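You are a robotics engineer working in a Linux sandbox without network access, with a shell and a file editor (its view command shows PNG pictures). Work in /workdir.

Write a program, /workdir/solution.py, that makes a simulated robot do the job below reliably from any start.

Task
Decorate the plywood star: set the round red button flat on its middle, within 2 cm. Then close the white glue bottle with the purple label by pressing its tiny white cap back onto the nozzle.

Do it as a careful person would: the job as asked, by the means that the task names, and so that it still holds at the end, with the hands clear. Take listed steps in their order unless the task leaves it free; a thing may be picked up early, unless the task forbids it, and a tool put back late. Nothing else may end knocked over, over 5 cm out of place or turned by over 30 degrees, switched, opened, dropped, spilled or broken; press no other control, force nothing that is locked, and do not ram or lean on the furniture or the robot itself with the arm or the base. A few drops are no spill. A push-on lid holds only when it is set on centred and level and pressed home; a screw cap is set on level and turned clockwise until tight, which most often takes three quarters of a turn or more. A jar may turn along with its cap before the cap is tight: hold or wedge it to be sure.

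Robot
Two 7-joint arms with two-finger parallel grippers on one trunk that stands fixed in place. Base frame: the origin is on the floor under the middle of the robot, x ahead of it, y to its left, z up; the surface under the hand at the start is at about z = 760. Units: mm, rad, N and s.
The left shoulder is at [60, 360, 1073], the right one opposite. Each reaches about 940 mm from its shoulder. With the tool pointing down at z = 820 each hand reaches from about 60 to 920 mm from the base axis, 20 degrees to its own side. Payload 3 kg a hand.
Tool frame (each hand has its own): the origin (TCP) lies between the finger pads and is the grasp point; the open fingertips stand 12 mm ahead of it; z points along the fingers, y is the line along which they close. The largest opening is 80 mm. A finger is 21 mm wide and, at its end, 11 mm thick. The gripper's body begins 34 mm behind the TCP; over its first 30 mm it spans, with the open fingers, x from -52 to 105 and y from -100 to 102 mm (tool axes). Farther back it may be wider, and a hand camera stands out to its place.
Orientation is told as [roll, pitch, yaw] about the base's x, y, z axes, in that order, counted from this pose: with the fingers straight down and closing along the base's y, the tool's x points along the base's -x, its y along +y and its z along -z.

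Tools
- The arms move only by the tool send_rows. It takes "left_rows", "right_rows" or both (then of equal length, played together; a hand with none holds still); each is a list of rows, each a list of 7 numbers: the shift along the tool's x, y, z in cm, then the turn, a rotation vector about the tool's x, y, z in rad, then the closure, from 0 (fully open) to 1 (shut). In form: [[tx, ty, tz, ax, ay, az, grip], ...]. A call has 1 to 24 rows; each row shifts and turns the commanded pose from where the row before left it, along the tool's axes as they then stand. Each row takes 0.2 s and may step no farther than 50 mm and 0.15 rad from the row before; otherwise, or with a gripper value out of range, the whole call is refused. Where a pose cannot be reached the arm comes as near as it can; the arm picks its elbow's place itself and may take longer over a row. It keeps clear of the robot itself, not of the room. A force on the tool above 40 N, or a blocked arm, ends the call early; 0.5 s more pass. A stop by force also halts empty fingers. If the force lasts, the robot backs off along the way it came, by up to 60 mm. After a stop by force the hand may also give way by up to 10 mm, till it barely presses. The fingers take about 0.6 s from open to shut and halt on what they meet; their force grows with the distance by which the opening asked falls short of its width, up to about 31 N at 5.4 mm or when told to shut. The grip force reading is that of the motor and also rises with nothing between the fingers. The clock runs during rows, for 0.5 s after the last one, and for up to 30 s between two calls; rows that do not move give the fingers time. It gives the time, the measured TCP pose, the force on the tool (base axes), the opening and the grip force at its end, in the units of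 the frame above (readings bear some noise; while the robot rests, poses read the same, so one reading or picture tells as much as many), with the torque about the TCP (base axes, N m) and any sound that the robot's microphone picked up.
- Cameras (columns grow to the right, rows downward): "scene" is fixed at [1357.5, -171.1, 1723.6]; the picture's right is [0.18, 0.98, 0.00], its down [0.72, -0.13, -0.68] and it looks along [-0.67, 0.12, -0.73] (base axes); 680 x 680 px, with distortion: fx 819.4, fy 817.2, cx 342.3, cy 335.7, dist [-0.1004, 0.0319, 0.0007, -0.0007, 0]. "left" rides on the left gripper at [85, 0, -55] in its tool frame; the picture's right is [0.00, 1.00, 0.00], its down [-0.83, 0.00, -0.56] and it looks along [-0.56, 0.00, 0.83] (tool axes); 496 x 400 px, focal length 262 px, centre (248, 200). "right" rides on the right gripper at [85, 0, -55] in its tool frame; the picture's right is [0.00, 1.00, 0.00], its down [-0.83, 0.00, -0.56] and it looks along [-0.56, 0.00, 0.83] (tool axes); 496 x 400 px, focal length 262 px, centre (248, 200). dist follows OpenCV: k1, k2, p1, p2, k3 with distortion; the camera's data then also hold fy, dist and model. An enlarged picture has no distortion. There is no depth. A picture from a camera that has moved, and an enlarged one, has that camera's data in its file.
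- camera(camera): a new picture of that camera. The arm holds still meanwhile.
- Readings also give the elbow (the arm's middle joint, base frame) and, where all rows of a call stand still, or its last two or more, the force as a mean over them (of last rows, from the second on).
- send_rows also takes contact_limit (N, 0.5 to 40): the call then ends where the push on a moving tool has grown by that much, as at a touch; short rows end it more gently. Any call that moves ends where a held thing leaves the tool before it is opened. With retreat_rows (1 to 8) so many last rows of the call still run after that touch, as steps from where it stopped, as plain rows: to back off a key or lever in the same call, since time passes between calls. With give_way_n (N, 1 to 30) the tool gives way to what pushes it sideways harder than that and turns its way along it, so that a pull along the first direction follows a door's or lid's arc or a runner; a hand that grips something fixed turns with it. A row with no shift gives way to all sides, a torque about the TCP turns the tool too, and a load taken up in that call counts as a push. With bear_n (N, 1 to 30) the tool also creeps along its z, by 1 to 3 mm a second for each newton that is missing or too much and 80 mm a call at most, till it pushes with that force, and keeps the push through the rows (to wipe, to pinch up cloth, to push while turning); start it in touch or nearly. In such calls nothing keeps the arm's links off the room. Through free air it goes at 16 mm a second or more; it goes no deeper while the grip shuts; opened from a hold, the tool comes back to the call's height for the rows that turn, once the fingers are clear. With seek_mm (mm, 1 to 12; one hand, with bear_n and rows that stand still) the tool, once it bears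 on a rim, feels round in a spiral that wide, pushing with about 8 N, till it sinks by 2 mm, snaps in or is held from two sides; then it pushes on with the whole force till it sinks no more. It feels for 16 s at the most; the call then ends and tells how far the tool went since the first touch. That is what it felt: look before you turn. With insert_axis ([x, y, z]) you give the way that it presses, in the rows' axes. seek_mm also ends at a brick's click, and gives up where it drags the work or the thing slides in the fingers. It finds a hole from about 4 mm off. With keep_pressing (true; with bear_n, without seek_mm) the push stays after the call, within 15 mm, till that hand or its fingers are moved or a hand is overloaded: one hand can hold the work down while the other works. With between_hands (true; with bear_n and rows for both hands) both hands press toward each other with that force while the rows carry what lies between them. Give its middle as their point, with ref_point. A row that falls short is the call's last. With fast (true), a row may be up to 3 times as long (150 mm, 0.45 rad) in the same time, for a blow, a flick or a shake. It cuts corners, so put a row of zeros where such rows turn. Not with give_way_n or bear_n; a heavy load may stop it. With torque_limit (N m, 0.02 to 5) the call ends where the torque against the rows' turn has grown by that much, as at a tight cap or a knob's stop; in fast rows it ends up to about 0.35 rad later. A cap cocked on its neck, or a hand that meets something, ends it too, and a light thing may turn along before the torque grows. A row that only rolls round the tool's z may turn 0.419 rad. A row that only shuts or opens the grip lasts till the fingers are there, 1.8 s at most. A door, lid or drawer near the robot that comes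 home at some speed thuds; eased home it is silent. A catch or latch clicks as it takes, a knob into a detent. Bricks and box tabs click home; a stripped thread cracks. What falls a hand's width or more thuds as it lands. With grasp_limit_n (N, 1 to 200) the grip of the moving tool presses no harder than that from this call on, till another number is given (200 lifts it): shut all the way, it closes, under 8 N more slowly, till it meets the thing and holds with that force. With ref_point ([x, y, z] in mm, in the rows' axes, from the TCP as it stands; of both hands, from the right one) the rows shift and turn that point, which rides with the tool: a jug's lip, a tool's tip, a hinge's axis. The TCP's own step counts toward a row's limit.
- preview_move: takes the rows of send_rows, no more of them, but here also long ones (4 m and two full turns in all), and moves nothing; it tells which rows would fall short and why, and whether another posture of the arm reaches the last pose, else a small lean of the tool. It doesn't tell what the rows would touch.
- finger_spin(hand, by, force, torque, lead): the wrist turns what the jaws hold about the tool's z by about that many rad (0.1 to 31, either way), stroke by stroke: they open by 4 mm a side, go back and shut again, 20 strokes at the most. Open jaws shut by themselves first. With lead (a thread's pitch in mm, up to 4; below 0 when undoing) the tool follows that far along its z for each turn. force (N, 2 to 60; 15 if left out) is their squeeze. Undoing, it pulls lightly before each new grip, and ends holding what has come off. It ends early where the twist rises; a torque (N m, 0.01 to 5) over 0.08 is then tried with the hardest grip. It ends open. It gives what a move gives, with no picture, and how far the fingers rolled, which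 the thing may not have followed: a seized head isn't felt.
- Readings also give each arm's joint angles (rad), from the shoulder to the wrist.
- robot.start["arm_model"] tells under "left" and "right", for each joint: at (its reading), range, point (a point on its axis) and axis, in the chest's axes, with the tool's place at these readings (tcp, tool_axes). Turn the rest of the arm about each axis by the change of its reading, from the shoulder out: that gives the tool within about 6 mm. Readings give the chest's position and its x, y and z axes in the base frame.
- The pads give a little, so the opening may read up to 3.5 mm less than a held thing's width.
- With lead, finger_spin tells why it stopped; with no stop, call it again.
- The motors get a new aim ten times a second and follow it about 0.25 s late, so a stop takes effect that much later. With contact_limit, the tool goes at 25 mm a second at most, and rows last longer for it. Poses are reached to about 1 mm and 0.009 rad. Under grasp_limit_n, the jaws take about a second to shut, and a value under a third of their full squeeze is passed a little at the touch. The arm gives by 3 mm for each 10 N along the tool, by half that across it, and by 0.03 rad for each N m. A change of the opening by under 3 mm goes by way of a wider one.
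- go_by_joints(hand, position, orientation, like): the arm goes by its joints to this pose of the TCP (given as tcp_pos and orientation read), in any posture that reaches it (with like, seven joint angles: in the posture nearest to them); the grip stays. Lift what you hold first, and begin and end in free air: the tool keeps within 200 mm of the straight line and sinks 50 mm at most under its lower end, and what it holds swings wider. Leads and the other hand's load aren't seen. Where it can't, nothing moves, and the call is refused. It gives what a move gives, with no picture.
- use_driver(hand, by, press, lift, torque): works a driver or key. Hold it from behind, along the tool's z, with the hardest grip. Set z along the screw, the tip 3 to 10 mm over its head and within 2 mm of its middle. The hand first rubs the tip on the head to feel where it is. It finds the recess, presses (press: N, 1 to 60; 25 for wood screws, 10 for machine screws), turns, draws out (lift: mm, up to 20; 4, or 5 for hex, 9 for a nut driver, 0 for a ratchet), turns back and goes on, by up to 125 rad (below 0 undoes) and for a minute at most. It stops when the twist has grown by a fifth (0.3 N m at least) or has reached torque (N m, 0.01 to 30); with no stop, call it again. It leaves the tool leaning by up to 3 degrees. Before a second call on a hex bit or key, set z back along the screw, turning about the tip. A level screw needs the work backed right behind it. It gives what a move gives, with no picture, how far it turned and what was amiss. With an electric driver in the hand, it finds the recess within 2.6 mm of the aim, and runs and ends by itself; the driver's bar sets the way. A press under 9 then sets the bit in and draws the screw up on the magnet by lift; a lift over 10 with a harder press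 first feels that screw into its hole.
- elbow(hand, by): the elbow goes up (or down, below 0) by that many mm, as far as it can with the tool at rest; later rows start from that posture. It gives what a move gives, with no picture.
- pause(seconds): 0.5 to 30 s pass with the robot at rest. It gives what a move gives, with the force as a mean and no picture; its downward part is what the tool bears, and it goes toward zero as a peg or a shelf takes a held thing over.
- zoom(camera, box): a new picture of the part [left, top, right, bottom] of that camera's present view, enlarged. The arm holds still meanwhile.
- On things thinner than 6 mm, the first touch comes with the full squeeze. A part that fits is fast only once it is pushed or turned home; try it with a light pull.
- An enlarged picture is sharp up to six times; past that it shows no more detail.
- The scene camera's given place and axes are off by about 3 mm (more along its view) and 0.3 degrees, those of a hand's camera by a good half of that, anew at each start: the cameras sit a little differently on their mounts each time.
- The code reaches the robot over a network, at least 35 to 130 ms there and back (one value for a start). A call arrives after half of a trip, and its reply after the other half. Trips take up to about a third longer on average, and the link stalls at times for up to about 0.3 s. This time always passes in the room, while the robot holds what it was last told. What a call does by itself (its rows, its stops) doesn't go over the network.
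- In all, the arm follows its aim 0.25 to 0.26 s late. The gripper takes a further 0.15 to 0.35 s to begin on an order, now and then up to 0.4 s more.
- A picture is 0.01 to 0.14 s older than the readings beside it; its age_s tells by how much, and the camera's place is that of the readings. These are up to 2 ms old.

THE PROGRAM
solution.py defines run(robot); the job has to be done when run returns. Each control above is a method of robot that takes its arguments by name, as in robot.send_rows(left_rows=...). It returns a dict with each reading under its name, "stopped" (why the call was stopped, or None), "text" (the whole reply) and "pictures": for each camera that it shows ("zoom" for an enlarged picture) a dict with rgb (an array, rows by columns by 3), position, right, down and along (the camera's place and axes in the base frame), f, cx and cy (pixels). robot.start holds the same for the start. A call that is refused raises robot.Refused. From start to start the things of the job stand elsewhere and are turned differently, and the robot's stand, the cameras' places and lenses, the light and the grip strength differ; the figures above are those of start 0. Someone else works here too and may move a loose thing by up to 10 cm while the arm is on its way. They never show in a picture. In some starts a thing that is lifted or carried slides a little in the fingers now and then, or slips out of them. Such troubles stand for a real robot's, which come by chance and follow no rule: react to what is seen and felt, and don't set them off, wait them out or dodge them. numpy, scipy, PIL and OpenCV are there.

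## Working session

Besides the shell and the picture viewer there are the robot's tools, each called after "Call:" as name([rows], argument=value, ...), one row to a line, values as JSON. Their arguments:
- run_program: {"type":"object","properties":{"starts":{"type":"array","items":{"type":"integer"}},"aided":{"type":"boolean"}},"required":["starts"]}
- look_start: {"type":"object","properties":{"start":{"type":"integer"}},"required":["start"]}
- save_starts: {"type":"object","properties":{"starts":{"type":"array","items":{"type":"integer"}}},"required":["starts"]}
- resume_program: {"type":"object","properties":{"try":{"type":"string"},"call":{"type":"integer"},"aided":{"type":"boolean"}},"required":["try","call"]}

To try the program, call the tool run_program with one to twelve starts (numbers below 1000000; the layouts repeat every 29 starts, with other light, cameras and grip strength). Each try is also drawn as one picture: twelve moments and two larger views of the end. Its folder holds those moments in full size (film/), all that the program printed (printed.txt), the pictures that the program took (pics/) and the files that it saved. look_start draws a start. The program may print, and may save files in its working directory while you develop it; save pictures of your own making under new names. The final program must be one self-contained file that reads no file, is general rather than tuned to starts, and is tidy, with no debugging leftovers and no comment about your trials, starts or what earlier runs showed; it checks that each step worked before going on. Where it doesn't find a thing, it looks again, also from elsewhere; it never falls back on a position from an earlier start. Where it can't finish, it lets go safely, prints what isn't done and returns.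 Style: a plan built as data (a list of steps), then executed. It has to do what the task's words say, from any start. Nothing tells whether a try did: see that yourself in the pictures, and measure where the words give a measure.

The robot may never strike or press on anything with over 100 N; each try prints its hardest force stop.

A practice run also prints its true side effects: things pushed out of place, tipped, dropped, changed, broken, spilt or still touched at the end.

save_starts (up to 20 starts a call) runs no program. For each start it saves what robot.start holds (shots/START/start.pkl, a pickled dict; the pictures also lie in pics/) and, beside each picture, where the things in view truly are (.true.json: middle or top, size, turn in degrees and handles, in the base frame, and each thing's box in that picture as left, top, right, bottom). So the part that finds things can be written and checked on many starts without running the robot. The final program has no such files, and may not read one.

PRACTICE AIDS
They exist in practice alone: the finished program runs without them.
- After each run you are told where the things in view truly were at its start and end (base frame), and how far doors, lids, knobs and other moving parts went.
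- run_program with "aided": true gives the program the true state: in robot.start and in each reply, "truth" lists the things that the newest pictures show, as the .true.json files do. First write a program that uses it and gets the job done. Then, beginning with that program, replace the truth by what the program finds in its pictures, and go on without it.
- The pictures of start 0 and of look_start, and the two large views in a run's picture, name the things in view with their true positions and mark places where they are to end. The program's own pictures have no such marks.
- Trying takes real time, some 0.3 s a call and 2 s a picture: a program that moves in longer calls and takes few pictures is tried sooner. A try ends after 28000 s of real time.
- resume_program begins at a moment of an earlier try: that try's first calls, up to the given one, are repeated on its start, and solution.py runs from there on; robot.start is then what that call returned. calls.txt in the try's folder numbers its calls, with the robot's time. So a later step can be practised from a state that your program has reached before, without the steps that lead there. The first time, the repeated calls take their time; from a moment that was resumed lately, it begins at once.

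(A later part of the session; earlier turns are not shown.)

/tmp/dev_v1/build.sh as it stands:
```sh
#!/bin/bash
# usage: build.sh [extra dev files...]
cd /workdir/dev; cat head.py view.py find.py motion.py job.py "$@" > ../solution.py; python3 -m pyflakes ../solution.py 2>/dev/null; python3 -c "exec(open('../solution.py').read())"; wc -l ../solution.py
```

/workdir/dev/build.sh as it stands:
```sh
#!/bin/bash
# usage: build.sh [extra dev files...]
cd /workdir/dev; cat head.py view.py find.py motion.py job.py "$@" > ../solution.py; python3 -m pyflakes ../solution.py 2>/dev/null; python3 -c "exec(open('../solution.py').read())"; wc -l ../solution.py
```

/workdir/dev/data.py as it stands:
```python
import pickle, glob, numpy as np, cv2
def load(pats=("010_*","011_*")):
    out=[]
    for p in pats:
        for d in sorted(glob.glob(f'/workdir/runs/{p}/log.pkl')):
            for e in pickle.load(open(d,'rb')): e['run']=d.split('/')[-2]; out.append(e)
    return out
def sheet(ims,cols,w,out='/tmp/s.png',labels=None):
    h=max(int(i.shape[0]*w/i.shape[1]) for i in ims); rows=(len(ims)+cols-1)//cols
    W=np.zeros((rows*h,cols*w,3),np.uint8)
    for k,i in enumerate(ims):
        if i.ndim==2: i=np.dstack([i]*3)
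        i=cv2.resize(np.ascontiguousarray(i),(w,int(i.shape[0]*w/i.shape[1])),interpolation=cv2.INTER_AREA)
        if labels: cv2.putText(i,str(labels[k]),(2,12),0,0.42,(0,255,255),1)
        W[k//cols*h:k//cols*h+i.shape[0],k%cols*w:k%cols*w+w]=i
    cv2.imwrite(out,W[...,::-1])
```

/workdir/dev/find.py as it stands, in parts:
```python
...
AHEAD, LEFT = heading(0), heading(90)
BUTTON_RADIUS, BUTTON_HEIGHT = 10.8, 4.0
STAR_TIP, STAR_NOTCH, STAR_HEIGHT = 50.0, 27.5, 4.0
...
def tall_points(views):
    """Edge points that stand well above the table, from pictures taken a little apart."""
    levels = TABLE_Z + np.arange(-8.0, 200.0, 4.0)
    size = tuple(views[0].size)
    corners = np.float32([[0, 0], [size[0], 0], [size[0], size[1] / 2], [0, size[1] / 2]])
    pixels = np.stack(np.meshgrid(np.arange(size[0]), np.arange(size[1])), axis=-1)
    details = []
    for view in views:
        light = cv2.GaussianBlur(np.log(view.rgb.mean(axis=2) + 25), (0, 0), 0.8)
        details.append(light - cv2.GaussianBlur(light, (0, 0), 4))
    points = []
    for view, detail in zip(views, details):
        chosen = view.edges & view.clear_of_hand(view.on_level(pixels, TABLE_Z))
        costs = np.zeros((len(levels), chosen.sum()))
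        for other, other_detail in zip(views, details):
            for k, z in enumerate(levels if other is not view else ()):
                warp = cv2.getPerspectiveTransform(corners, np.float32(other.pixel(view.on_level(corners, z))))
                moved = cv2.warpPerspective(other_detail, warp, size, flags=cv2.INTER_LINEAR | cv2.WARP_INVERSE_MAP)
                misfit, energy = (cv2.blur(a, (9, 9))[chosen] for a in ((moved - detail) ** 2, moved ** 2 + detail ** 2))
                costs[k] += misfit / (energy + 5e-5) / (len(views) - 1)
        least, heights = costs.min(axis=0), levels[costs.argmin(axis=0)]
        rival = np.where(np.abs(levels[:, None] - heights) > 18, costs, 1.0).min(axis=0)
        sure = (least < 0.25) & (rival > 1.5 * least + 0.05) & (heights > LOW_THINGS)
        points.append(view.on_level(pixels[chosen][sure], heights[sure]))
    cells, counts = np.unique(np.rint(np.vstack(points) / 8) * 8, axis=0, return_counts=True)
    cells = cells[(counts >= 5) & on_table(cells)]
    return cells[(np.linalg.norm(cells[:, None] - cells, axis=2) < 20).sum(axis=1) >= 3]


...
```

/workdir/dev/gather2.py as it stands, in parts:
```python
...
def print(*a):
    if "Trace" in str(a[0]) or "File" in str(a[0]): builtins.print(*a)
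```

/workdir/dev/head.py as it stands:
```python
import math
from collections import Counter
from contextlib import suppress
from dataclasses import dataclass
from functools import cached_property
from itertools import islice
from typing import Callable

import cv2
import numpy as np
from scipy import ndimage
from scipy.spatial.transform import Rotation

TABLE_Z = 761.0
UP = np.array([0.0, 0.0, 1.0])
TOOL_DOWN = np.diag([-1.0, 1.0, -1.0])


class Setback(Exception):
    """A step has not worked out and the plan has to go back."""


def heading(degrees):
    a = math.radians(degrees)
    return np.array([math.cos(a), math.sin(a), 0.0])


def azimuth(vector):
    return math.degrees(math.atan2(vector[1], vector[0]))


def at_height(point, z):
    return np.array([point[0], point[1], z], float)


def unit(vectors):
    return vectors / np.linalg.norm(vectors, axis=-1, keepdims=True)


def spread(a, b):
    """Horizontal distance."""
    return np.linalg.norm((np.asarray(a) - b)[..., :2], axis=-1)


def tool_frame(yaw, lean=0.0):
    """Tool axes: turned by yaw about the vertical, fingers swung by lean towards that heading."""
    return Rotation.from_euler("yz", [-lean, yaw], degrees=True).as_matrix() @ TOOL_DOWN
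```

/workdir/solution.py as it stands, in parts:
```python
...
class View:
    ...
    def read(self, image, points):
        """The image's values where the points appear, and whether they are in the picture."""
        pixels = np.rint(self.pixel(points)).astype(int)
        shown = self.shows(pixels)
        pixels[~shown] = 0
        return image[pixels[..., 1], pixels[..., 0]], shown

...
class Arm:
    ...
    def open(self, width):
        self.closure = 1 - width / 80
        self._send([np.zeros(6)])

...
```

```bash
cd /workdir && sed -n 1,400p dev/job.py
```

```text
# ---------------------------------------------------------------- the job

SAFE_Z, LOW_Z, LOOK_Z, SCAN_Z = 930.0, 805.0, 1000.0, 1085.0
LOOKOUTS = ((560, 130), (700, 130), (400, 130), (560, 420), (700, 420))
BUTTON_HOLD = Hold("button", opening=36.0, least=17.0, most=25.0, gap=0.3)
COLLAR_HOLD = Hold("bottle", opening=48.0, least=17.0, most=24.0)
CAP_HOLD = Hold("cap", opening=22.0, least=6.0, most=9.6, gap=0.8)
ANY_CAP_HOLD = Hold("cap", opening=22.0, least=6.0, most=12.5, gap=0.8)
BOTTLE_FOOT = np.array([radius * heading(a) for radius in (7, 14, 20, 25) for a in range(0, 360, 15)])
COLLAR_GRIP = 100.0
SIDE_TURN = ((30.0, 0.0), (65.0, -20.0), (105.0, -90.0))
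SIDE_YAW, TURN_Z, WATCH_LEAN = SIDE_TURN[-1][0], 910.0, 30.0
TIPPING_LEANS = (15.0, -38.0)


def bottle_gap(foot, tcp, axes):
    return (hand_gaps(foot + BOTTLE_AXIS[:, :1] * UP, tcp, axes) - BOTTLE_AXIS[:, 1]).min()


def capping_place(foot):
    """The TCP of the sideways hand that holds the cap a little above the nozzle."""
    return foot + (BOTTLE_HEIGHT + 23) * UP + 7 * heading(SIDE_YAW)


def watching_place(foot):
    """The TCP of the other hand when its camera looks at the nozzle from the opposite side."""
    sight = tool_frame(SIDE_YAW, WATCH_LEAN) @ (200 * SIGHT_IN_TOOL + CAMERA_IN_TOOL)
    return foot + (BOTTLE_HEIGHT + 8) * UP - sight


def count_near(places, point, distance):
    return sum(spread(place, point) < distance for place in places)


@dataclass
class Grasp:
    tcp: np.ndarray
    yaw: float
    lean: float
    for_capping: bool = False

    @property
    def stance(self):
        return *self.tcp[:2], self.yaw, self.lean


@dataclass
class Snag:
    """A pinch that failed, and the height at which the fingertips came to rest."""
    place: np.ndarray
    yaw: float
    level: float


class Job:
    """The right hand sets the button; the left one handles bottle and cap while the right camera watches."""

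    def __init__(self, robot):
        self.left, self.right = Arm(robot, "left", 1), Arm(robot, "right", -1)
        self.scene = Camera(robot, "scene")
        self.tall, self.leeway = np.empty((0, 3)), 0.0
        self.scanned, self.snags, self.blanks, self.decoys, self.way_back = [], [], [], [], []
        self.star = self.button = self.bottle = self.cap = self.cap_last_at = self.grasp = self.ground = None
        self.star_found = self.button_set = self.cap_at_nozzle = self.capped = False
        for camera in (self.left.camera, self.right.camera, self.scene):
            for name, finder in (("star", find_star), ("button", find_button), ("bottle", find_bottle)):
                match = finder(camera.first)
                if match:
                    setattr(self, name, match.place)

    # ------------------------------------------------------------ getting about

    def room(self, tcp, yaw, lean, with_bottle=True):
        """The hand's least distance from anything tall."""
        axes = tool_frame(yaw, lean)
        gap = hand_gaps(self.tall, tcp, axes).min(initial=100.0)
        return min(gap, bottle_gap(self.bottle, tcp, axes)) if with_bottle and self.bottle is not None else gap

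    def passable(self, start, end, z):
        """Whether the hand has room between two stances; it may begin or end in a tight spot."""
        rooms = np.array([self.room(at_height(pose, z), *pose[2:]) for pose in np.linspace(start, end, 24)])
        ramp = np.arange(24) - 1.0
        return (rooms > np.minimum(rooms[0] + ramp, rooms[-1] + ramp[::-1]).clip(4, 25)).all()

    def low_route(self, arm, goal, yaw):
        """Two stances that lead to the goal close above the table, where a drop does least harm; or none."""
        end, bends = (*goal[:2], yaw, 0), level_grid((arm.aim + goal) / 2, 192, 32.0, LOW_Z).reshape(-1, 3)
        for bend in sorted(bends, key=lambda point: spread(point, arm.aim) + spread(point, goal)):
            for turned in np.linspace(arm.yaw, yaw, 4):
                via = *bend[:2], turned, 0
                if (arm.twist(bend, turned) < 145 and arm.reaches(bend, turned, 0, spare=10)
                        and self.room(bend, turned, 0) > 25 and self.passable(arm.stance, via, LOW_Z)
                        and self.passable(via, end, LOW_Z)):
                    return via, end
        return ()

    def rise(self, arm, z):
        """Straight up to at least this height; a hand that lies sideways is then turned upright."""
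        z = max(z, TURN_Z) if arm.sideways else z
        if arm.aim[2] < z - 4:
            arm.move(arm.within_reach(at_height(arm.aim, z), arm.yaw, arm.lean), step=20)
        if arm.sideways:
            self.retire(self.right)
            for yaw, lean in reversed(SIDE_TURN[:-1]):
                arm.move(arm.aim, yaw, lean)

    def retire(self, arm):
        if np.linalg.norm(arm.aim - arm.rest) > 15:
            self.rise(arm, SAFE_Z)
            arm.move(arm.rest, 0, 0)

    def cross(self, arm, goal, yaw, lean, lowest):
        """Up, across at a height that clears everything, and gently down."""
        height = max(lowest, goal[2])
        while height < LOOK_Z and not self.passable(arm.stance, (*goal[:2], yaw, lean), height):
            height += 25
        self.rise(arm, height)
        arm.move(arm.within_reach(at_height(goal, height), yaw, lean), yaw, lean)
        if height > goal[2] + 1 and arm.move(goal, step=5, touch=6):
            self.tall = np.vstack([self.tall, arm.position + 34 * UP])
            raise Setback("something is in the hand's way")

    def travel(self, arm, goal, yaw, lean, lowest=SAFE_Z):
        """Go to a pose with the other arm out of the way. Far out, the hand is turned while it is upright."""
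        self.retire(self.left if arm is self.right else self.right)
        if arm.sideways:
            self.rise(arm, TURN_Z)
        path = np.linspace(arm.stance, (*goal[:2], yaw, lean), 12)
        if not all(arm.reaches(at_height(pose, goal[2]), *pose[2:], spare=-5) for pose in path[1:-1]):
            for pose in (path[0], path[-1]):
                self.cross(arm, arm.within_reach(at_height(pose, SAFE_Z), 0, 0, spare=20), pose[2], 0, lowest)
        self.cross(arm, goal, yaw, lean, lowest)

    def look_down(self, arm, point, z, yaw=None):
        """Hold the hand over the point, or as near to that as the arm reaches."""
        yaw = arm.bearing(point) if yaw is None else yaw
        self.travel(arm, arm.within_reach(at_height(point, z), yaw, 0, spare=5), yaw, 0)
        if arm.closure == 1.0 and not arm.holds:
            arm.open(80)

    def clear_hands(self):
        self.retire(self.right)
        self.retire(self.left)

    # ------------------------------------------------------------ looking

    def sights(self, arm, near):
        if near is not None:
            self.look_down(arm, near - 40 * heading(arm.bearing(near)), LOOK_Z)
            yield arm.camera.picture()
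        for looker in (arm, self.left if arm is self.right else self.right):
            self.clear_hands()
            yield self.scene.picture()
            for ahead, aside in LOOKOUTS:
                self.look_down(looker, np.array([ahead, aside * looker.side, 0.0]), SCAN_Z, 0.0)
                yield looker.camera.picture()

    def seek(self, finder, thing, arm, near):
        """Look for a thing where it was last, then from one place after another."""
        for view in self.sights(arm, near):
            match = finder(view)
            if match:
                return match.place
        raise Setback(f"the {thing} is nowhere to be seen")

    def scan(self, arm, point):
        """Learn from three pictures what stands tall around the point."""
        yaw = arm.bearing(point)
        distance = np.clip(spread(point, arm.shoulder) - 55, 330, 700)
        lean = np.clip((spread(point, arm.shoulder) - 55 - distance) / 8, 0, 15)
        views = []
        for back, aside in ((50, 0), (0, -35), (0, 35)):
            tcp = arm.shoulder + (distance - back) * heading(yaw) + aside * heading(yaw + 90)
            self.travel(arm, at_height(tcp, SCAN_Z), yaw, lean)
            views.append(arm.camera.picture())
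        self.tall = np.vstack([self.tall, tall_points(views)])
        self.scanned.append(point)
        bottle = find_bottle(views[-1])
        if bottle or self.bottle is not None:
            self.note_bottle(bottle.place if bottle else self.bottle)
        return views

    def scan_once(self, arm, point, within=70):
        if not count_near(self.scanned, point, within):
            self.scan(arm, point)

    # ------------------------------------------------------------ pinching small things

    def snags_at(self, place):
        return [snag for snag in self.snags if spread(snag.place, place) < 20]

    def level_at(self, place):
        """The table's height, or that of a raised surface which the fingers have met twice at this place."""
        levels = sorted(snag.level for snag in self.snags_at(place) if snag.level > TABLE_Z + 4)
        return next((low for low, high in zip(levels, levels[1:]) if high - low < 2), TABLE_Z)

    def choose_grasp(self, arm, place, yaws, leans, opening=0.0, ground=None, with_bottle=True):
        """The reachable pose with most room for the hand and least under the fingers; None if none has room."""
        tips = lattice([(FINGER_WIDTH / 2 + 4) * AHEAD, (FINGER_THICKNESS / 2 + 4) * LEFT], 1.5)
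        tips = np.vstack([tips + side * (opening + FINGER_THICKNESS) / 2 * LEFT for side in (1, -1)])
        options = []
        for yaw in yaws:
            cost = abs(yaw - arm.yaw) / 600 + max(0, arm.twist(place, yaw) - 125) / 40
            cost += 3 * sum(abs((yaw - snag.yaw + 90) % 180 - 90) < 25 for snag in self.snags_at(place))
            if ground:
                cost += 12 * ground.clutter(place + Rotation.from_rotvec(yaw * UP, degrees=True).apply(tips)).mean()
            for lean in leans:
                tcp = pinch_pose(place, self.level_at(place), yaw, lean)
                room = self.room(tcp, yaw, lean, with_bottle)
                if room > 4 and arm.reaches(tcp, yaw, lean):
                    options.append((cost + abs(lean) / 15 + max(0, 35 - room) / 10, Grasp(tcp, yaw, lean)))
        return min(options, key=lambda option: option[0])[1] if options else None

    def hover(self, arm, place, height):
        """Bring the hand so far above the chosen grasp. A pose that it cannot get to is remembered."""
        try:
            self.travel(arm, self.grasp.tcp + height * UP, self.grasp.yaw, self.grasp.lean)
        except Setback:
            self.snags.append(Snag(place, self.grasp.yaw, TABLE_Z))
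            raise

    def pinch(self, arm, place, yaw, hold):
        """From just above: rest the fingertips on the table around the thing, close them and lift it."""
        level = self.level_at(place)
        tcp = pinch_pose(place, level, yaw, arm.lean)
        arm.move(at_height(tcp, arm.aim[2]), yaw)
        arm.settle(at_height(tcp, arm.position[2]))
        early = arm.feel_down(tcp[2])
        if early > 5:
            self.snags.append(Snag(place, yaw, level + early))
            raise Setback(f"a finger came down on something beside the {hold.thing}")
        arm.ease_off(hold.gap)
        arm.grip(12)
        if not arm.has(hold):
            self.snags.append(Snag(place, yaw, level))
            arm.open(arm.width + 14)
            raise Setback(f"the fingers missed the {hold.thing}")
        arm.move(arm.aim + 30 * UP, step=10)
        arm.expect(hold)

    def set_down(self, arm, expected, hold):
        """Lower the held thing till it rests, let go of it and lift the hand off."""
        if arm.feel_down(expected) > 14:
            raise Setback(f"something is in the way of the {hold.thing}")
        arm.ease_off(hold.gap)
        arm.open(hold.opening)
        arm.move(arm.aim + 55 * UP, step=12)

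    # ------------------------------------------------------------ the button

    def find_the_star(self):
        self.star = self.seek(find_star, "star", self.right, self.star)
        self.scan_once(self.right, self.star)
        self.star_found = True

    def find_the_button(self):
        self.button = self.seek(find_button, "button", self.right, self.button)
        self.scan_once(self.right, self.button)

    def see_button(self, half):
        view = self.right.camera.close_up(self.button, half)
        match = find_button(view, self.level_at(self.button))
        if not match or spread(match.place, self.button) > half / 2.5:
            raise Setback("the button is not where it was")
        self.button = match.place
        return view

    def pick_button(self):
        arm = self.right
        arm.open(BUTTON_HOLD.opening)
        self.look_down(arm, self.button, SAFE_Z)
        ground = Ground([self.see_button(80)], self.button, 70)
        yaws = arm.yaws(self.button, 0, 10)
        self.grasp = self.choose_grasp(arm, self.button, yaws, (0, 12, -12, -22), BUTTON_HOLD.opening, ground)
        if not self.grasp:
            raise Setback("the hand cannot get at the button")
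        self.hover(arm, self.button, 55)
        self.see_button(35)
        self.pinch(arm, self.button, self.grasp.yaw, BUTTON_HOLD)

    def set_button(self):
        arm = self.right
        spot = self.choose_grasp(arm, self.star, arm.yaws(self.star, 0, 10), (0, 6, -6, 12, -12, 18, -22, -32))
        if not spot:
            raise Setback("the hand cannot get at the star")
        self.travel(arm, spot.tcp + 55 * UP, spot.yaw, spot.lean, lowest=LOW_Z)
        arm.expect(BUTTON_HOLD)
        star = find_star(arm.camera.close_up(self.star, 70))
        if not star or spread(star.place, self.star) > 18:
            self.star_found = False
            raise Setback("the star is not where it was")
        self.star = self.button = star.place
        arm.move(at_height(self.star - 10 * arm.axes[:, 2], arm.aim[2]))
        self.set_down(arm, pinch_pose(self.star, self.star[2], spot.yaw, spot.lean)[2], BUTTON_HOLD)
        self.check_button(arm)

    def check_button(self, arm):
        view = arm.camera.close_up(self.star, 70)
        button, star = find_button(view, TABLE_Z + STAR_HEIGHT), find_star(view)
        self.button_set = bool(button and star and spread(button.place, star.place) < 12)
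        if not self.button_set:
            raise Setback("the button does not lie flat on the middle of the star")

    def return_button(self):
        self.travel(self.right, self.grasp.tcp + 30 * UP, self.grasp.yaw, self.grasp.lean)
        self.set_down(self.right, self.grasp.tcp[2], BUTTON_HOLD)

    # ------------------------------------------------------------ the bottle

    def note_bottle(self, foot):
        """The bottle is kept apart from the other tall things, since it moves."""
        self.bottle, self.tall = foot, self.tall[spread(self.tall, foot) > 35]

    def find_the_bottle(self):
        self.note_bottle(self.seek(find_bottle, "bottle", self.left, self.bottle))

    def see_bottle(self, yaw):
        """Bring the hand above the bottle and note where exactly it stands."""
        for _ in range(3):
            self.look_down(self.left, self.bottle, SAFE_Z, yaw)
            match = find_bottle(self.left.camera.close_up(self.bottle + 70 * UP, 75))
            if match and spread(match.place, self.bottle) < 25:
                return self.note_bottle(match.place)
            self.find_the_bottle()
        raise Setback("the bottle is not where it was")

    def track_clutter(self, goal):
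        """The most clutter that the bottle's foot would pass over on its way to the goal."""
        track = np.linspace(self.bottle, goal, 16)[1:, None] + 0.9 * BOTTLE_FOOT
        return (self.ground.clutter(track) * (spread(track, self.bottle) > 28)).mean(axis=1).max()

    def carry_bottle(self, goal, lift):
        """Carry it by the collar, just clear of the table. Whatever happens, it is set down and let go."""
        arm, collar = self.left, self.bottle + COLLAR_GRIP * UP
        arm.move(at_height(collar, SAFE_Z))
        if arm.move(collar, step=5, touch=5):
            raise Setback("the hand came down on the bottle")
        with suppress(Setback):
            arm.grip(25)
            arm.expect(COLLAR_HOLD)
            arm.move(arm.aim + lift * UP, step=2)
            arm.move(at_height(goal, arm.aim[2]), step=6)
        with suppress(Setback):
            arm.expect(COLLAR_HOLD)
            arm.feel_down(collar[2])
        self.bottle = at_height(arm.position, self.bottle[2])
        arm.open(COLLAR_HOLD.opening)
        self.rise(arm, SAFE_Z)

    def move_bottle(self, goal, lift):
        """The fingers close along the way, so that they keep the bottle upright should its foot drag."""
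        arm, yaw = self.left, self.left.yaw
        arm.open(COLLAR_HOLD.opening)
        for _ in range(8):
            if spread(self.bottle, goal) > 6:
                yaws = arm.yaws((self.bottle + goal) / 2, azimuth(goal - self.bottle) + 90, 180)
                yaw = min(yaws, key=lambda option: abs(option - arm.yaw))
            self.see_bottle(yaw)
            way = at_height(goal - self.bottle, 0)
            if np.linalg.norm(way) < 6:
                return
            if abs(way @ heading(yaw)) < 12:
                self.carry_bottle(goal, lift)
        raise Setback("the bottle did not get to its place")

    def suits_capping(self, foot):
        return (self.left.reaches(at_height(foot, SAFE_Z), 0, 0)
                and self.right.reaches(watching_place(foot), SIDE_YAW, WATCH_LEAN, spare=5)
                and self.room(capping_place(foot) - 30 * UP, *SIDE_TURN[-1], with_bottle=False) > 15)

    def make_room(self):
        """Choose how to take the cap, and move the bottle if it stands in the way of that."""
        self.grasp = self.choose_cap_grasp()
        hand = self.grasp.tcp, tool_frame(self.grasp.yaw, self.grasp.lean)
        if bottle_gap(self.bottle, *hand) > 8 and self.suits_capping(self.bottle):
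            return
        options = []
        for spot in level_grid(self.bottle, 160, 8.0, self.bottle[2]).reshape(-1, 3):
            gap = bottle_gap(spot, *hand)
            passing = spread(np.linspace(self.bottle, spot, 30), self.cap.place).min()
            if gap > 17 and spread(spot, self.star) > 75 and passing > min(spread(self.bottle, self.cap.place) - 1, 32):
                cost = spread(spot, self.bottle) / 60 + spread(spot, self.left.shoulder) / 100 + max(0, 25 - gap) / 15
                cost += 25 * self.ground.clutter(spot + BOTTLE_FOOT).mean() + 25 * self.track_clutter(spot)
                options.append((cost, spot))
        for _, spot in sorted(options, key=lambda option: option[0]):
            if self.suits_capping(spot):
                lift = 4.0 if self.track_clutter(spot) < 0.06 else 14.0
                self.way_back.append((self.bottle, lift))
                return self.move_bottle(spot, lift)
        raise Setback("there is no free place for the bottle")

    def return_bottle(self):
        while self.way_back:
            self.move_bottle(*self.way_back[-1])
            self.way_back.pop()

    # ------------------------------------------------------------ getting hold of the cap
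```

```bash
cd /workdir && sed -n 401,800p dev/job.py
```

```text
    def overview(self, middle, turn):
        yaw = self.left.bearing(middle) + turn
        self.look_down(self.left, middle - 30 * heading(yaw), LOOK_Z, yaw)
        return self.left.camera.close_up(middle, 125)

    def cap_guesses(self, overview, centre):
        """Specks that may be the cap: near the centre, wherever the table has changed, then all around."""
        def freshest(spots, count):
            return sorted(filter(self.left.serves, spots), key=lambda spot: count_near(self.blanks, spot, 8))[:count]

        yield from freshest(likely_spots(overview, centre), 3)
        self.clear_hands()
        yield from freshest(changed_spots(self.scene.picture(), self.scene.first, centre, 450), 6)
        yield from freshest(likely_spots(self.overview(centre, 0), centre), 4)
        for middle in (centre + 200 * heading(a) for a in range(0, 360, 60)):
            if self.left.serves(middle):
                yield from freshest(likely_spots(self.overview(middle, 0), middle), 2)

    def see_cap(self, place):
        """Look closely at a speck, from a side where the bottle does not hide it."""
        arm = self.left
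        wanted = arm.yaw if arm.reaches(at_height(place, SAFE_Z), 0, 0) else arm.bearing(place)
        if spread(place, self.bottle) < 70:
            wanted = azimuth(self.bottle - place)
        with suppress(Setback):
            self.scan_once(arm, place, within=220)
            yaw = max(arm.yaws(place, 0, 10, 125), key=lambda option: heading(option) @ heading(wanted))
            self.look_down(arm, place, SAFE_Z, yaw)
            return find_cap(arm.camera.close_up(place, 30), place, self.level_at(place), self.leeway)
        return None

    def find_the_cap(self):
        centre = at_height(self.bottle if self.cap_last_at is None else self.cap_last_at, TABLE_Z)
        earlier = len(self.blanks)
        self.left.open(80)
        views = self.scan(self.left, (centre + self.bottle) / 2) + [self.overview(centre, -150)]
        for guess in self.cap_guesses(views[-1], centre):
            if count_near(self.blanks[earlier:], guess, 6):
                continue
            cap = self.see_cap(guess)
            if cap and not count_near(self.decoys, cap.place, 8) and len(self.snags_at(cap.place)) < 6:
                if cap.axis @ at_height(cap.place - self.bottle, 0) < 0:
                    cap.axis = -cap.axis
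                if spread(cap.place, centre) > 100:
                    views += self.scan(self.left, cap.place)
                self.cap, self.ground = cap, Ground(views, (cap.place + self.bottle) / 2, 280, self.bottle)
                return
            self.blanks.append(guess)
        self.decoys, self.leeway = [], min(self.leeway + 0.06, 0.12)
        raise Setback("the cap is nowhere to be seen")

    def capping_grasp(self, place, closed_end, most_twist=156):
        """The grasp across a lying cap that has its closed end towards the camera; the bottle may have to move."""
        yaws = self.left.yaws(place, azimuth(-closed_end), 360, most_twist)
        return self.choose_grasp(self.left, place, yaws, (0,), with_bottle=False)

    def choose_cap_grasp(self):
        """The grasp for capping; failing that, any hold good enough to move the cap."""
        arm, cap = self.left, self.cap
        grasp = not cap.upright and len(self.snags_at(cap.place)) < 2 and self.capping_grasp(cap.place, cap.axis)
        if grasp:
            grasp.for_capping = True
            return grasp
        leans = TIPPING_LEANS if cap.upright else (0, 15, -15, -27, -38)
        for every in (15,) if cap.upright else (90, 15):
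            yaws = arm.yaws(cap.place, azimuth(cap.axis), every)
            for with_bottle in (True, False):
                grasp = self.choose_grasp(arm, cap.place, yaws, leans, CAP_HOLD.opening, self.ground, with_bottle)
                if grasp:
                    return grasp
        raise Setback("the hand cannot get at the cap")

    def hover_over_cap(self):
        """Look at the cap from just above, in the chosen grasp; tells whether its open end faces the camera."""
        arm = self.left
        arm.open(CAP_HOLD.opening)
        self.hover(arm, self.cap.place, 36)
        view = arm.camera.close_up(self.cap.place, 22)
        cap = find_cap(view, self.cap.place, self.level_at(self.cap.place), self.leeway, like=self.cap)
        if not cap:
            self.decoys.append(self.cap.place)
            raise Setback("what looked like the cap does not look so from close by")
        self.cap, self.cap_last_at = cap, cap.place
        return self.grasp.for_capping and shows_bore(view, cap)

    def pick_cap(self):
        if self.hover_over_cap():
            self.cap.axis = -self.cap.axis
            self.make_room()
            if self.hover_over_cap():
                self.snags.append(Snag(self.cap.place, self.grasp.yaw, TABLE_Z))
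                raise Setback("both ends of the cap look open")
        yaw = self.grasp.yaw
        if not self.grasp.for_capping:
            self.pinch(self.left, self.cap.place, yaw, ANY_CAP_HOLD)
            raise Setback("the cap has to be laid down and taken again")
        self.pinch(self.left, self.cap.place, yaw + (azimuth(-self.cap.axis) - yaw + 180) % 360 - 180, CAP_HOLD)

    def bare_spots(self, centre, half, pitch):
        """Places around the centre, the nearest ones on bare dark ground first."""
        spots, table = level_grid(centre, half, pitch, TABLE_Z + 1).reshape(-1, 3), self.scene.first
        costs = spread(spots, centre) / 150 + 20 * self.ground.clutter(spots[:, None] + 1.2 * BOTTLE_FOOT).mean(axis=1)
        costs += table.read(table.rgb, spots)[0].min(axis=1) / table.brightest + 9 * (spread(spots, self.star) < 80)
        return spots[np.argsort(costs)]

    def resting_poses(self):
        """Places and poses to lay the held cap on its side so that it can be taken well, whichever end is open."""
        arm, taken = self.left, self.grasp
        lean = sum(TIPPING_LEANS) - taken.lean if self.cap.upright else 0.0
        skew = 0.0 if self.cap.upright else azimuth(self.cap.axis) - taken.yaw
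        for spot in self.bare_spots(arm.aim, 192, 12.0):
            if arm.reaches(spot, 0, 0, spare=40) and not self.snags_at(spot):
                yaws = [yaw for yaw in arm.yaws(spot, taken.yaw, 15, 145)
                        if all(self.capping_grasp(spot, heading(yaw + skew + end), 140) for end in (0, 180))]
                pose = self.choose_grasp(arm, spot, yaws, (lean,))
                if pose:
                    yield spot, pose

    def lay_cap_down(self):
        arm, options = self.left, list(islice(self.resting_poses(), 40))
        if not options:
            raise Setback("there is no free place to lay the cap")
        low_ways = (option for option in options if self.passable(arm.stance, option[1].stance, LOW_Z))
        spot, pose = next(low_ways, options[0])
        self.cap_at_nozzle, self.cap_last_at = False, spot
        self.snags.append(Snag(spot, pose.yaw, TABLE_Z))
        self.travel(arm, pose.tcp + 30 * UP, pose.yaw, pose.lean, lowest=LOW_Z)
        self.set_down(arm, pose.tcp[2], CAP_HOLD)
        self.snags.pop()

    # ------------------------------------------------------------ closing the bottle

    def watch_bottle(self):
        """Point the right camera at the nozzle, following the bottle if it has been moved."""
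        if not self.left.sideways:
            self.retire(self.left)
        self.right.open(80)
        for _ in range(3):
            self.right.move(watching_place(self.bottle), SIDE_YAW, WATCH_LEAN)
            match = find_bottle(self.right.camera.picture())
            if not match or not self.suits_capping(match.place) and spread(match.place, self.bottle) > 15:
                break
            moved = spread(match.place, self.bottle)
            self.note_bottle(match.place)
            if moved < 15:
                return
        raise Setback("the bottle is not where it was")

    def carry_cap(self):
        """Carry it low and well inside the table, turn the hand till its mouth points down, bring it over the nozzle."""
        arm = self.left
        try:
            arm.grip(25)
            for *place, yaw, lean in self.low_route(arm, self.bottle + 100 * heading(SIDE_YAW), SIDE_YAW - 180):
                arm.move(at_height(place, LOW_Z), yaw, lean, step=20)
            beside = at_height(self.bottle + 60 * heading(SIDE_YAW), TURN_Z)
            self.travel(arm, beside, *SIDE_TURN[0], lowest=TURN_Z)
            for yaw, lean in SIDE_TURN[1:]:
                arm.expect(CAP_HOLD)
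                arm.move(beside, yaw, lean)
            arm.expect(CAP_HOLD)
            self.watch_bottle()
            self.cap_at_nozzle, arm.heard = True, ""
            if arm.move(capping_place(self.bottle), step=5, touch=4):
                raise Setback("the hand met the bottle")
            arm.expect(CAP_HOLD)
        finally:
            self.cap_last_at = arm.position

    def measure_cap(self, cameras):
        """The held cap and the bottle's foot, from pictures made to agree on where the nozzle is."""
        arm, views, foot = self.left, [], None
        arm.expect(CAP_HOLD)
        for camera in cameras:
            view = camera.close_up(self.bottle + (BOTTLE_HEIGHT + 7) * UP, 30 if camera.arm is self.right else 25)
            spans = [8 * heading(SIDE_YAW + 90), 8 * heading(SIDE_YAW)]
            nozzle = match_shape([view], NOZZLE, self.bottle, spans, 0.6)
            if nozzle.score < 0.2:
                raise Setback("the nozzle is not under the cap")
            foot = nozzle.place if foot is None else foot
            view.eye += foot - nozzle.place
            views.append(view)
        cap = find_held_cap(views, arm.position, arm.axes)
        if not cap:
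            raise Setback("the cap is not seen in the fingers")
        if len(views) > 1 and shows_bore(views[0], cap):
            raise Setback("the cap is held with its mouth up")
        return cap, foot

    def aim_cap(self):
        """Make the cap upright and centre its mouth over the nozzle. Gives the TCP at which the two would meet."""
        arm = self.left
        cap, foot = self.measure_cap([self.right.camera])
        across = heading(SIDE_YAW + 90)
        arm.settle(arm.position + across * ((foot - cap.place) @ across))
        for _ in range(5):
            cap, foot = self.measure_cap([self.left.camera, self.right.camera])
            tilt = math.degrees(math.asin(cap.axis @ heading(SIDE_YAW)))
            lean = float(np.clip(arm.lean + tilt, -96, -55))
            if abs(arm.lean + tilt - lean) > 14:
                raise Setback("the cap sits askew in the fingers")
            if abs(lean - arm.lean) > 7:
                arm.move(arm.aim + 3 * UP, lean=lean)
                continue
            miss = foot + BOTTLE_HEIGHT * UP - (cap.place - CAP_LENGTH / 2 * cap.axis)
            if spread(miss, 0) < 2.0:
                return arm.position + miss
            arm.settle(arm.position + miss + 18 * UP)
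        raise Setback("the cap does not come to rest over the nozzle")

    @property
    def snapped(self):
        return "snap" in self.left.heard

    def push_down(self, home):
        """Press in short rows, harder each time, till the cap is heard to snap; then take the load off."""
        arm = self.left
        for force in (10, 14, 18, 24):
            if not self.snapped:
                arm.move(at_height(arm.aim, home - 2 - 0.45 * force), step=0.5, touch=force)
        arm.ease_off(0.6)

    def press_cap(self):
        arm = self.left
        for _ in range(4):
            meeting = self.aim_cap()
            arm.settle(meeting + 2.5 * UP)
            if not arm.move(arm.aim - 7 * UP, step=0.6, touch=2):
                break
            arm.move(arm.aim + 16 * UP, step=4)
        else:
            raise Setback("the cap keeps landing on its rim")
        try:
            self.push_down(meeting[2] - (BOTTLE_HEIGHT + CAP_LENGTH / 2 - CAP_HOME))
        finally:
            arm.open(14)
            arm.open(30)
            arm.move(arm.aim + 45 * heading(SIDE_YAW), step=10)
            arm.move(arm.aim + 70 * UP)

    def press_from_above(self):
        """Press a cap that only sits on the nozzle with the tips of the shut fingers."""
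        arm = self.left
        self.see_bottle(arm.bearing(self.bottle))
        home = self.bottle + (CAP_HOME + CAP_LENGTH / 2 + FINGER_LENGTH) * UP
        arm.grip(25)
        arm.settle(at_height(home, SAFE_Z))
        arm.heard = ""
        arm.move(at_height(arm.aim, home[2] + 10), step=2, touch=3)
        self.push_down(home[2])

    def cap_height(self):
        self.watch_bottle()
        view = self.right.camera.close_up(self.bottle + 110 * UP, 30)
        return find_cap_on(view, self.bottle, leeway=0.2 if self.snapped else 0.0)

    def confirm_cap(self):
        """The cap must be seen low on the nozzle, and have snapped or withstood a firm press."""
        for presses in range(4):
            height = self.cap_height()
            if height is None:
                self.cap_at_nozzle = False
                raise Setback("the cap is not on the nozzle")
            if height < 1.5 and (self.snapped or presses > 1):
                self.capped = True
                return
            self.press_from_above()
        raise Setback("the cap does not go home")

    def look_over(self):
        self.look_down(self.left, self.star, SAFE_Z)
        self.star_found = False
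        self.check_button(self.left)


# ---------------------------------------------------------------- the plan


@dataclass(frozen=True)
class Step:
    """After a setback the plan resumes at the step `back_to`; steps that are not `due` are passed over."""
    name: str
    action: Callable
    due: Callable = lambda job: True
    back_to: str = ""
    tries: int = 4


def star_is_wanted(job):
    return not (job.button_set or job.star_found)


def button_is_wanted(job):
    return not (job.button_set or job.right.holds)


def holds_button(job):
    return job.right.holds


def cap_is_wanted(job):
    return not job.cap_at_nozzle


def holds_cap(job):
    return job.left.holds


def bottle_is_open(job):
    return not job.capped


BUTTON_ANEW, CAP_ANEW = "find the star", "lay down a badly held cap"
PLAN = [
    Step(BUTTON_ANEW, Job.find_the_star, star_is_wanted, BUTTON_ANEW),
    Step("find the button", Job.find_the_button, button_is_wanted, BUTTON_ANEW),
    Step("pick up the button", Job.pick_button, button_is_wanted, BUTTON_ANEW, tries=15),
    Step("set the button on the star", Job.set_button, holds_button, BUTTON_ANEW, tries=12),
    Step(CAP_ANEW, Job.lay_cap_down, holds_cap, CAP_ANEW, tries=8),
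    Step("find the bottle", Job.find_the_bottle, back_to=CAP_ANEW),
    Step("find the cap", Job.find_the_cap, cap_is_wanted, CAP_ANEW, tries=5),
    Step("make room beside the cap", Job.make_room, cap_is_wanted, CAP_ANEW, tries=6),
    Step("pick up the cap", Job.pick_cap, cap_is_wanted, CAP_ANEW, tries=20),
    Step("bring the cap over the nozzle", Job.carry_cap, holds_cap, CAP_ANEW, tries=12),
    Step("press the cap on", Job.press_cap, holds_cap, CAP_ANEW, tries=10),
    Step("make sure that the cap is home", Job.confirm_cap, bottle_is_open, CAP_ANEW, tries=10),
    Step("put the bottle back", Job.return_bottle, back_to=CAP_ANEW),
    Step("look the work over", Job.look_over, back_to=BUTTON_ANEW),
    Step("take the hands clear", Job.clear_hands, back_to="take the hands clear"),
]
GIVING_UP = [
    Step("lay the button down", Job.return_button, holds_button),
    Step("lay the cap down", Job.lay_cap_down, holds_cap),
    Step("put the bottle back", Job.return_bottle),
    Step("take the hands clear", Job.clear_hands),
]


def attempt(step, job, robot):
    try:
        if step.due(job):
            step.action(job)
        return True
    except (Setback, robot.Refused) as trouble:
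        print(f"Could not {step.name}: {trouble}.")
        job.left.take_stock()
        job.right.take_stock()
        return False


def run(robot):
    job, setbacks, index = Job(robot), Counter(), 0
    names = [step.name for step in PLAN]
    while index < len(PLAN):
        step = PLAN[index]
        if attempt(step, job, robot):
            index += 1
            continue
        setbacks[step.name] += 1
        if setbacks[step.name] == step.tries:
            print(f"Giving up on the step: {step.name}.")
            for last_step in GIVING_UP:
                attempt(last_step, job, robot)
            break
        index = names.index(step.back_to)
    print("The button lies on the star." if job.button_set else "Not done: the button is not set on the star.")
    print("The glue bottle is closed." if job.capped else "Not done: the glue bottle is not closed.")
```

```bash
cd /workdir && cat dev/debug.py dev/notes.sh dev/lib.py; ls runs | tail -20; df -h /workdir | tail -1
```

```text
# ======== development only
import pickle, traceback, sys, time
LOG, TRUTH, STATE = [], {}, {"step": ""}
def tp(n): return np.array(TRUTH[n]["centre"], float) if n in TRUTH else np.full(3, np.nan)
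class Spy:
    def __init__(self, robot):
        self.r, self.start, self.Refused, self.last, self.calls = robot, robot.start, robot.Refused, robot.start, 0
        self.note(robot.start)
    def note(self, r):
        for t in r.get("truth", []): TRUTH[t["name"]] = t
    def shot(self, r, cam):
        self.note(r); self.calls += 1
        f = sys._getframe(3); who = f.f_code.co_name
        LOG.append(dict(step=STATE["step"], tag=who, cam=cam, pic=list(r["pictures"].values())[0], truth=dict(TRUTH), call=self.calls,
                        white=white_of(self.start["pictures"][cam]), pose={a.name: (a.position, a.axes, a.width) for a in (STATE["job"].left, STATE["job"].right)}))
        return r
    def camera(self, camera): return self.shot(self.r.camera(camera=camera), camera)
    def zoom(self, camera, box): return self.shot(self.r.zoom(camera=camera, box=box), camera)
    def send_rows(self, **k):
        self.last = self.r.send_rows(**k); self.calls += 1
        if self.last.get("heard"): say("heard", self.last["heard"])
        return self.last
NOTES = []
def say(*a):
    with np.printoptions(precision=1, suppress=True): NOTES.append(" ".join(f"{v:.2f}" if isinstance(v, float) else str(v) for v in a))
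def spy_on(cls, name, fmt):
    f = getattr(cls, name)
    def g(self, *a, **k):
        r = f(self, *a, **k); say("   ", name, *fmt(self, a, r)); return r
    setattr(cls, name, g)
spy_on(Job, "choose_cap_grasp", lambda j, a, r: (r.tcp, r.yaw, r.lean, r.for_capping))
spy_on(Job, "see_cap", lambda j, a, r: (a[0], r and (r.place.round(1), r.axis.round(2), round(float(r.score), 2)), "true", tp("glue cap")))
spy_on(Job, "hover_over_cap", lambda j, a, r: (r, j.cap.place, j.cap.score, "true", tp("glue cap")))
spy_on(Job, "see_button", lambda j, a, r: (j.button, "true", tp("button"), j.right.yaw, j.right.lean))
spy_on(Job, "see_bottle", lambda j, a, r: (j.bottle, "true", tp("glue bottle")))
spy_on(Job, "carry_bottle", lambda j, a, r: (a[0], a[1], j.bottle))
spy_on(Job, "measure_cap", lambda j, a, r: ("rel", r[0].place - r[1], "true", tp("glue cap") - at_height(tp("glue bottle"), 762), "tilt", math.degrees(math.asin(r[0].axis @ heading(105))), "score", r[0].score, "intool", j.left.axes.T @ (r[0].place - j.left.position)))
spy_on(Job, "cap_height", lambda j, a, r: (r, "true", tp("glue cap"), tp("glue bottle")))
spy_on(Job, "low_route", lambda j, a, r: (np.array(r),))
spy_on(Job, "push_down", lambda j, a, r: (j.snapped, j.left.position, a[0]))
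spy_on(Arm, "feel_down", lambda m, a, r: (r, m.yaw, m.lean, m.reply[m.name + "_ft_force"]))
spy_on(Arm, "ease_off", lambda m, a, r: (m.position, m.reply[m.name + "_ft_force"]))
spy_on(Arm, "grip", lambda m, a, r: (m.width,))
_follow = Arm._follow
def follow(self, goal, posture, step, options):
    r = _follow(self, goal, posture, step, options)
    if r and (TOUCHED not in r or options["contact_limit"] > 6): say("      stop", r[:70], goal, self.position, self.reply[self.name + "_ft_force"], self.width)
    elif not r and np.linalg.norm(self.position - goal) > 3.5: say("      drift", self.position - goal)
    return r
Arm._follow = follow
def wrap(step):
    def action(job):
        STATE["job"], STATE["step"] = job, step.name
        say(f"{step.name} [call {job.left.robot.calls}, t={job.left.robot.last['clock']}]")
        try: (HOOKS.get(step.name) or (lambda job, act: act(job)))(job, step.action)
        except Setback as e: say("  SETBACK", e); raise
    return Step(step.name, action, step.due, step.back_to, step.tries)
HOOKS = {}
PLAN = [wrap(s) for s in PLAN]
real_run = run
def run(robot):
    try: real_run(Spy(robot))
    except Exception: print(traceback.format_exc()[-700:])
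    finally:
        pickle.dump(LOG, open("log.pkl", "wb")); open("notes.txt", "w").write("\n".join(NOTES) + "\n")
#!/bin/bash
# condensed notes
grep -v -e drift -e "see_cap .* None" -e "^find the bottle" -e "ease_off" -e "see_bottle" "runs/$1/notes.txt" | sed -e 's/array//g; s/stopped in row//; s/the commanded pose.*//; s/  */ /g' | cut -c1-${2:-150}
import sys; sys.path.insert(0,'/workdir/dev')
from data import *
import time
exec(''.join(open(f'/workdir/dev/{n}.py').read() for n in ('head','view','find') if __import__('os').path.exists(f'/workdir/dev/{n}.py')))
def draw(im,view,shape,m,col=(0,255,0)):
    p,_=shape.outline(m.place,m.axis,view.eye)
    for u in view.pixel(p): cv2.circle(im,(int(round(u[0]*4)),int(round(u[1]*4))),4,col,-1,cv2.LINE_AA,2)
def tp(e,n): return np.array(e['truth'][n]['centre'],float)
X,Y=np.eye(3)[:2]
_load=load
def load(pats):
    L=_load(pats); W={}
    for e in L:
        if 'white' not in e:
            k=(e['run'],e['cam'])
            if k not in W: W[k]=white_of(pickle.load(open('/workdir/shots/%s/start.pkl'%e['run'].split('start')[1],'rb'))['pictures'][e['cam']])
            e['white']=W[k]; e['call']=0; e['step']=''
    return L
def V(e): return View(e['pic'],e['white'],e['cam']!='scene')
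021_start26
021_start28
022_start0
023_start0
024_start16
024_start21
024_start24
024_start4
025_start16
025_start19
025_start21
025_start23
026_start30
026_start31
026_start32
026_start34
027_start32
027_start34
027_start35
027_start36
/dev/vda        252G  2.5G   79G   4% /
```

```bash
cd /workdir && dev/build.sh && awk 'length > 120 {print FILENAME": "FNR": "length}' dev/{head,view,find,motion,job}.py; python3 - <<'E'
import ast,re,collections
src=open('/workdir/solution.py').read()
t=ast.parse(src)
defs=set()
for n in ast.walk(t):
    if isinstance(n,(ast.FunctionDef,ast.ClassDef)): defs.add(n.name)
    elif isinstance(n,ast.Name) and isinstance(n.ctx,ast.Store): defs.add(n.id)
    elif isinstance(n,ast.Attribute) and isinstance(n.ctx,ast.Store): defs.add(n.attr)
    elif isinstance(n,ast.alias): defs.add(n.asname or n.name)
    elif isinstance(n,ast.arg): defs.add(n.arg)
use=collections.Counter()
for n in ast.walk(t):
    if isinstance(n,ast.Name) and isinstance(n.ctx,ast.Load): use[n.id]+=1
    elif isinstance(n,ast.Attribute) and isinstance(n.ctx,ast.Load): use[n.attr]+=1
print([d for d in defs if not use[d]])
E
```

```text
1504 ../solution.py
dev/find.py: 218: 121
dev/job.py: 550: 121
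['_', 'run', '__init__', 'BUTTON_RADIUS']
```

```bash
cd /workdir && python3 - <<'E'
import re
p='dev/find.py'; s=open(p).read()
s=s.replace("BUTTON_RADIUS, BUTTON_HEIGHT = 10.8, 4.0","BUTTON_HEIGHT = 4.0")
old="""                misfit, energy = (cv2.blur(a, (9, 9))[chosen] for a in ((moved - detail) ** 2, moved ** 2 + detail ** 2))
"""
new="""                misfit = cv2.blur((moved - detail) ** 2, (9, 9))[chosen]
                energy = cv2.blur(moved ** 2 + detail ** 2, (9, 9))[chosen]
"""
assert old in s; s=s.replace(old,new); open(p,'w').write(s)
p='dev/job.py'; s=open(p).read()
old='"""Carry it low and well inside the table, turn the hand till its mouth points down, bring it over the nozzle."""'
new='"""Carry it low and well inside the table, turn it mouth down and bring it over the nozzle."""'
assert old in s; s=s.replace(old,new); open(p,'w').write(s)
E
dev/build.sh debug.py; awk 'length > 120 {print FILENAME": "FNR": "length}' dev/{head,view,find,motion,job}.py
```

```text
1572 ../solution.py
```

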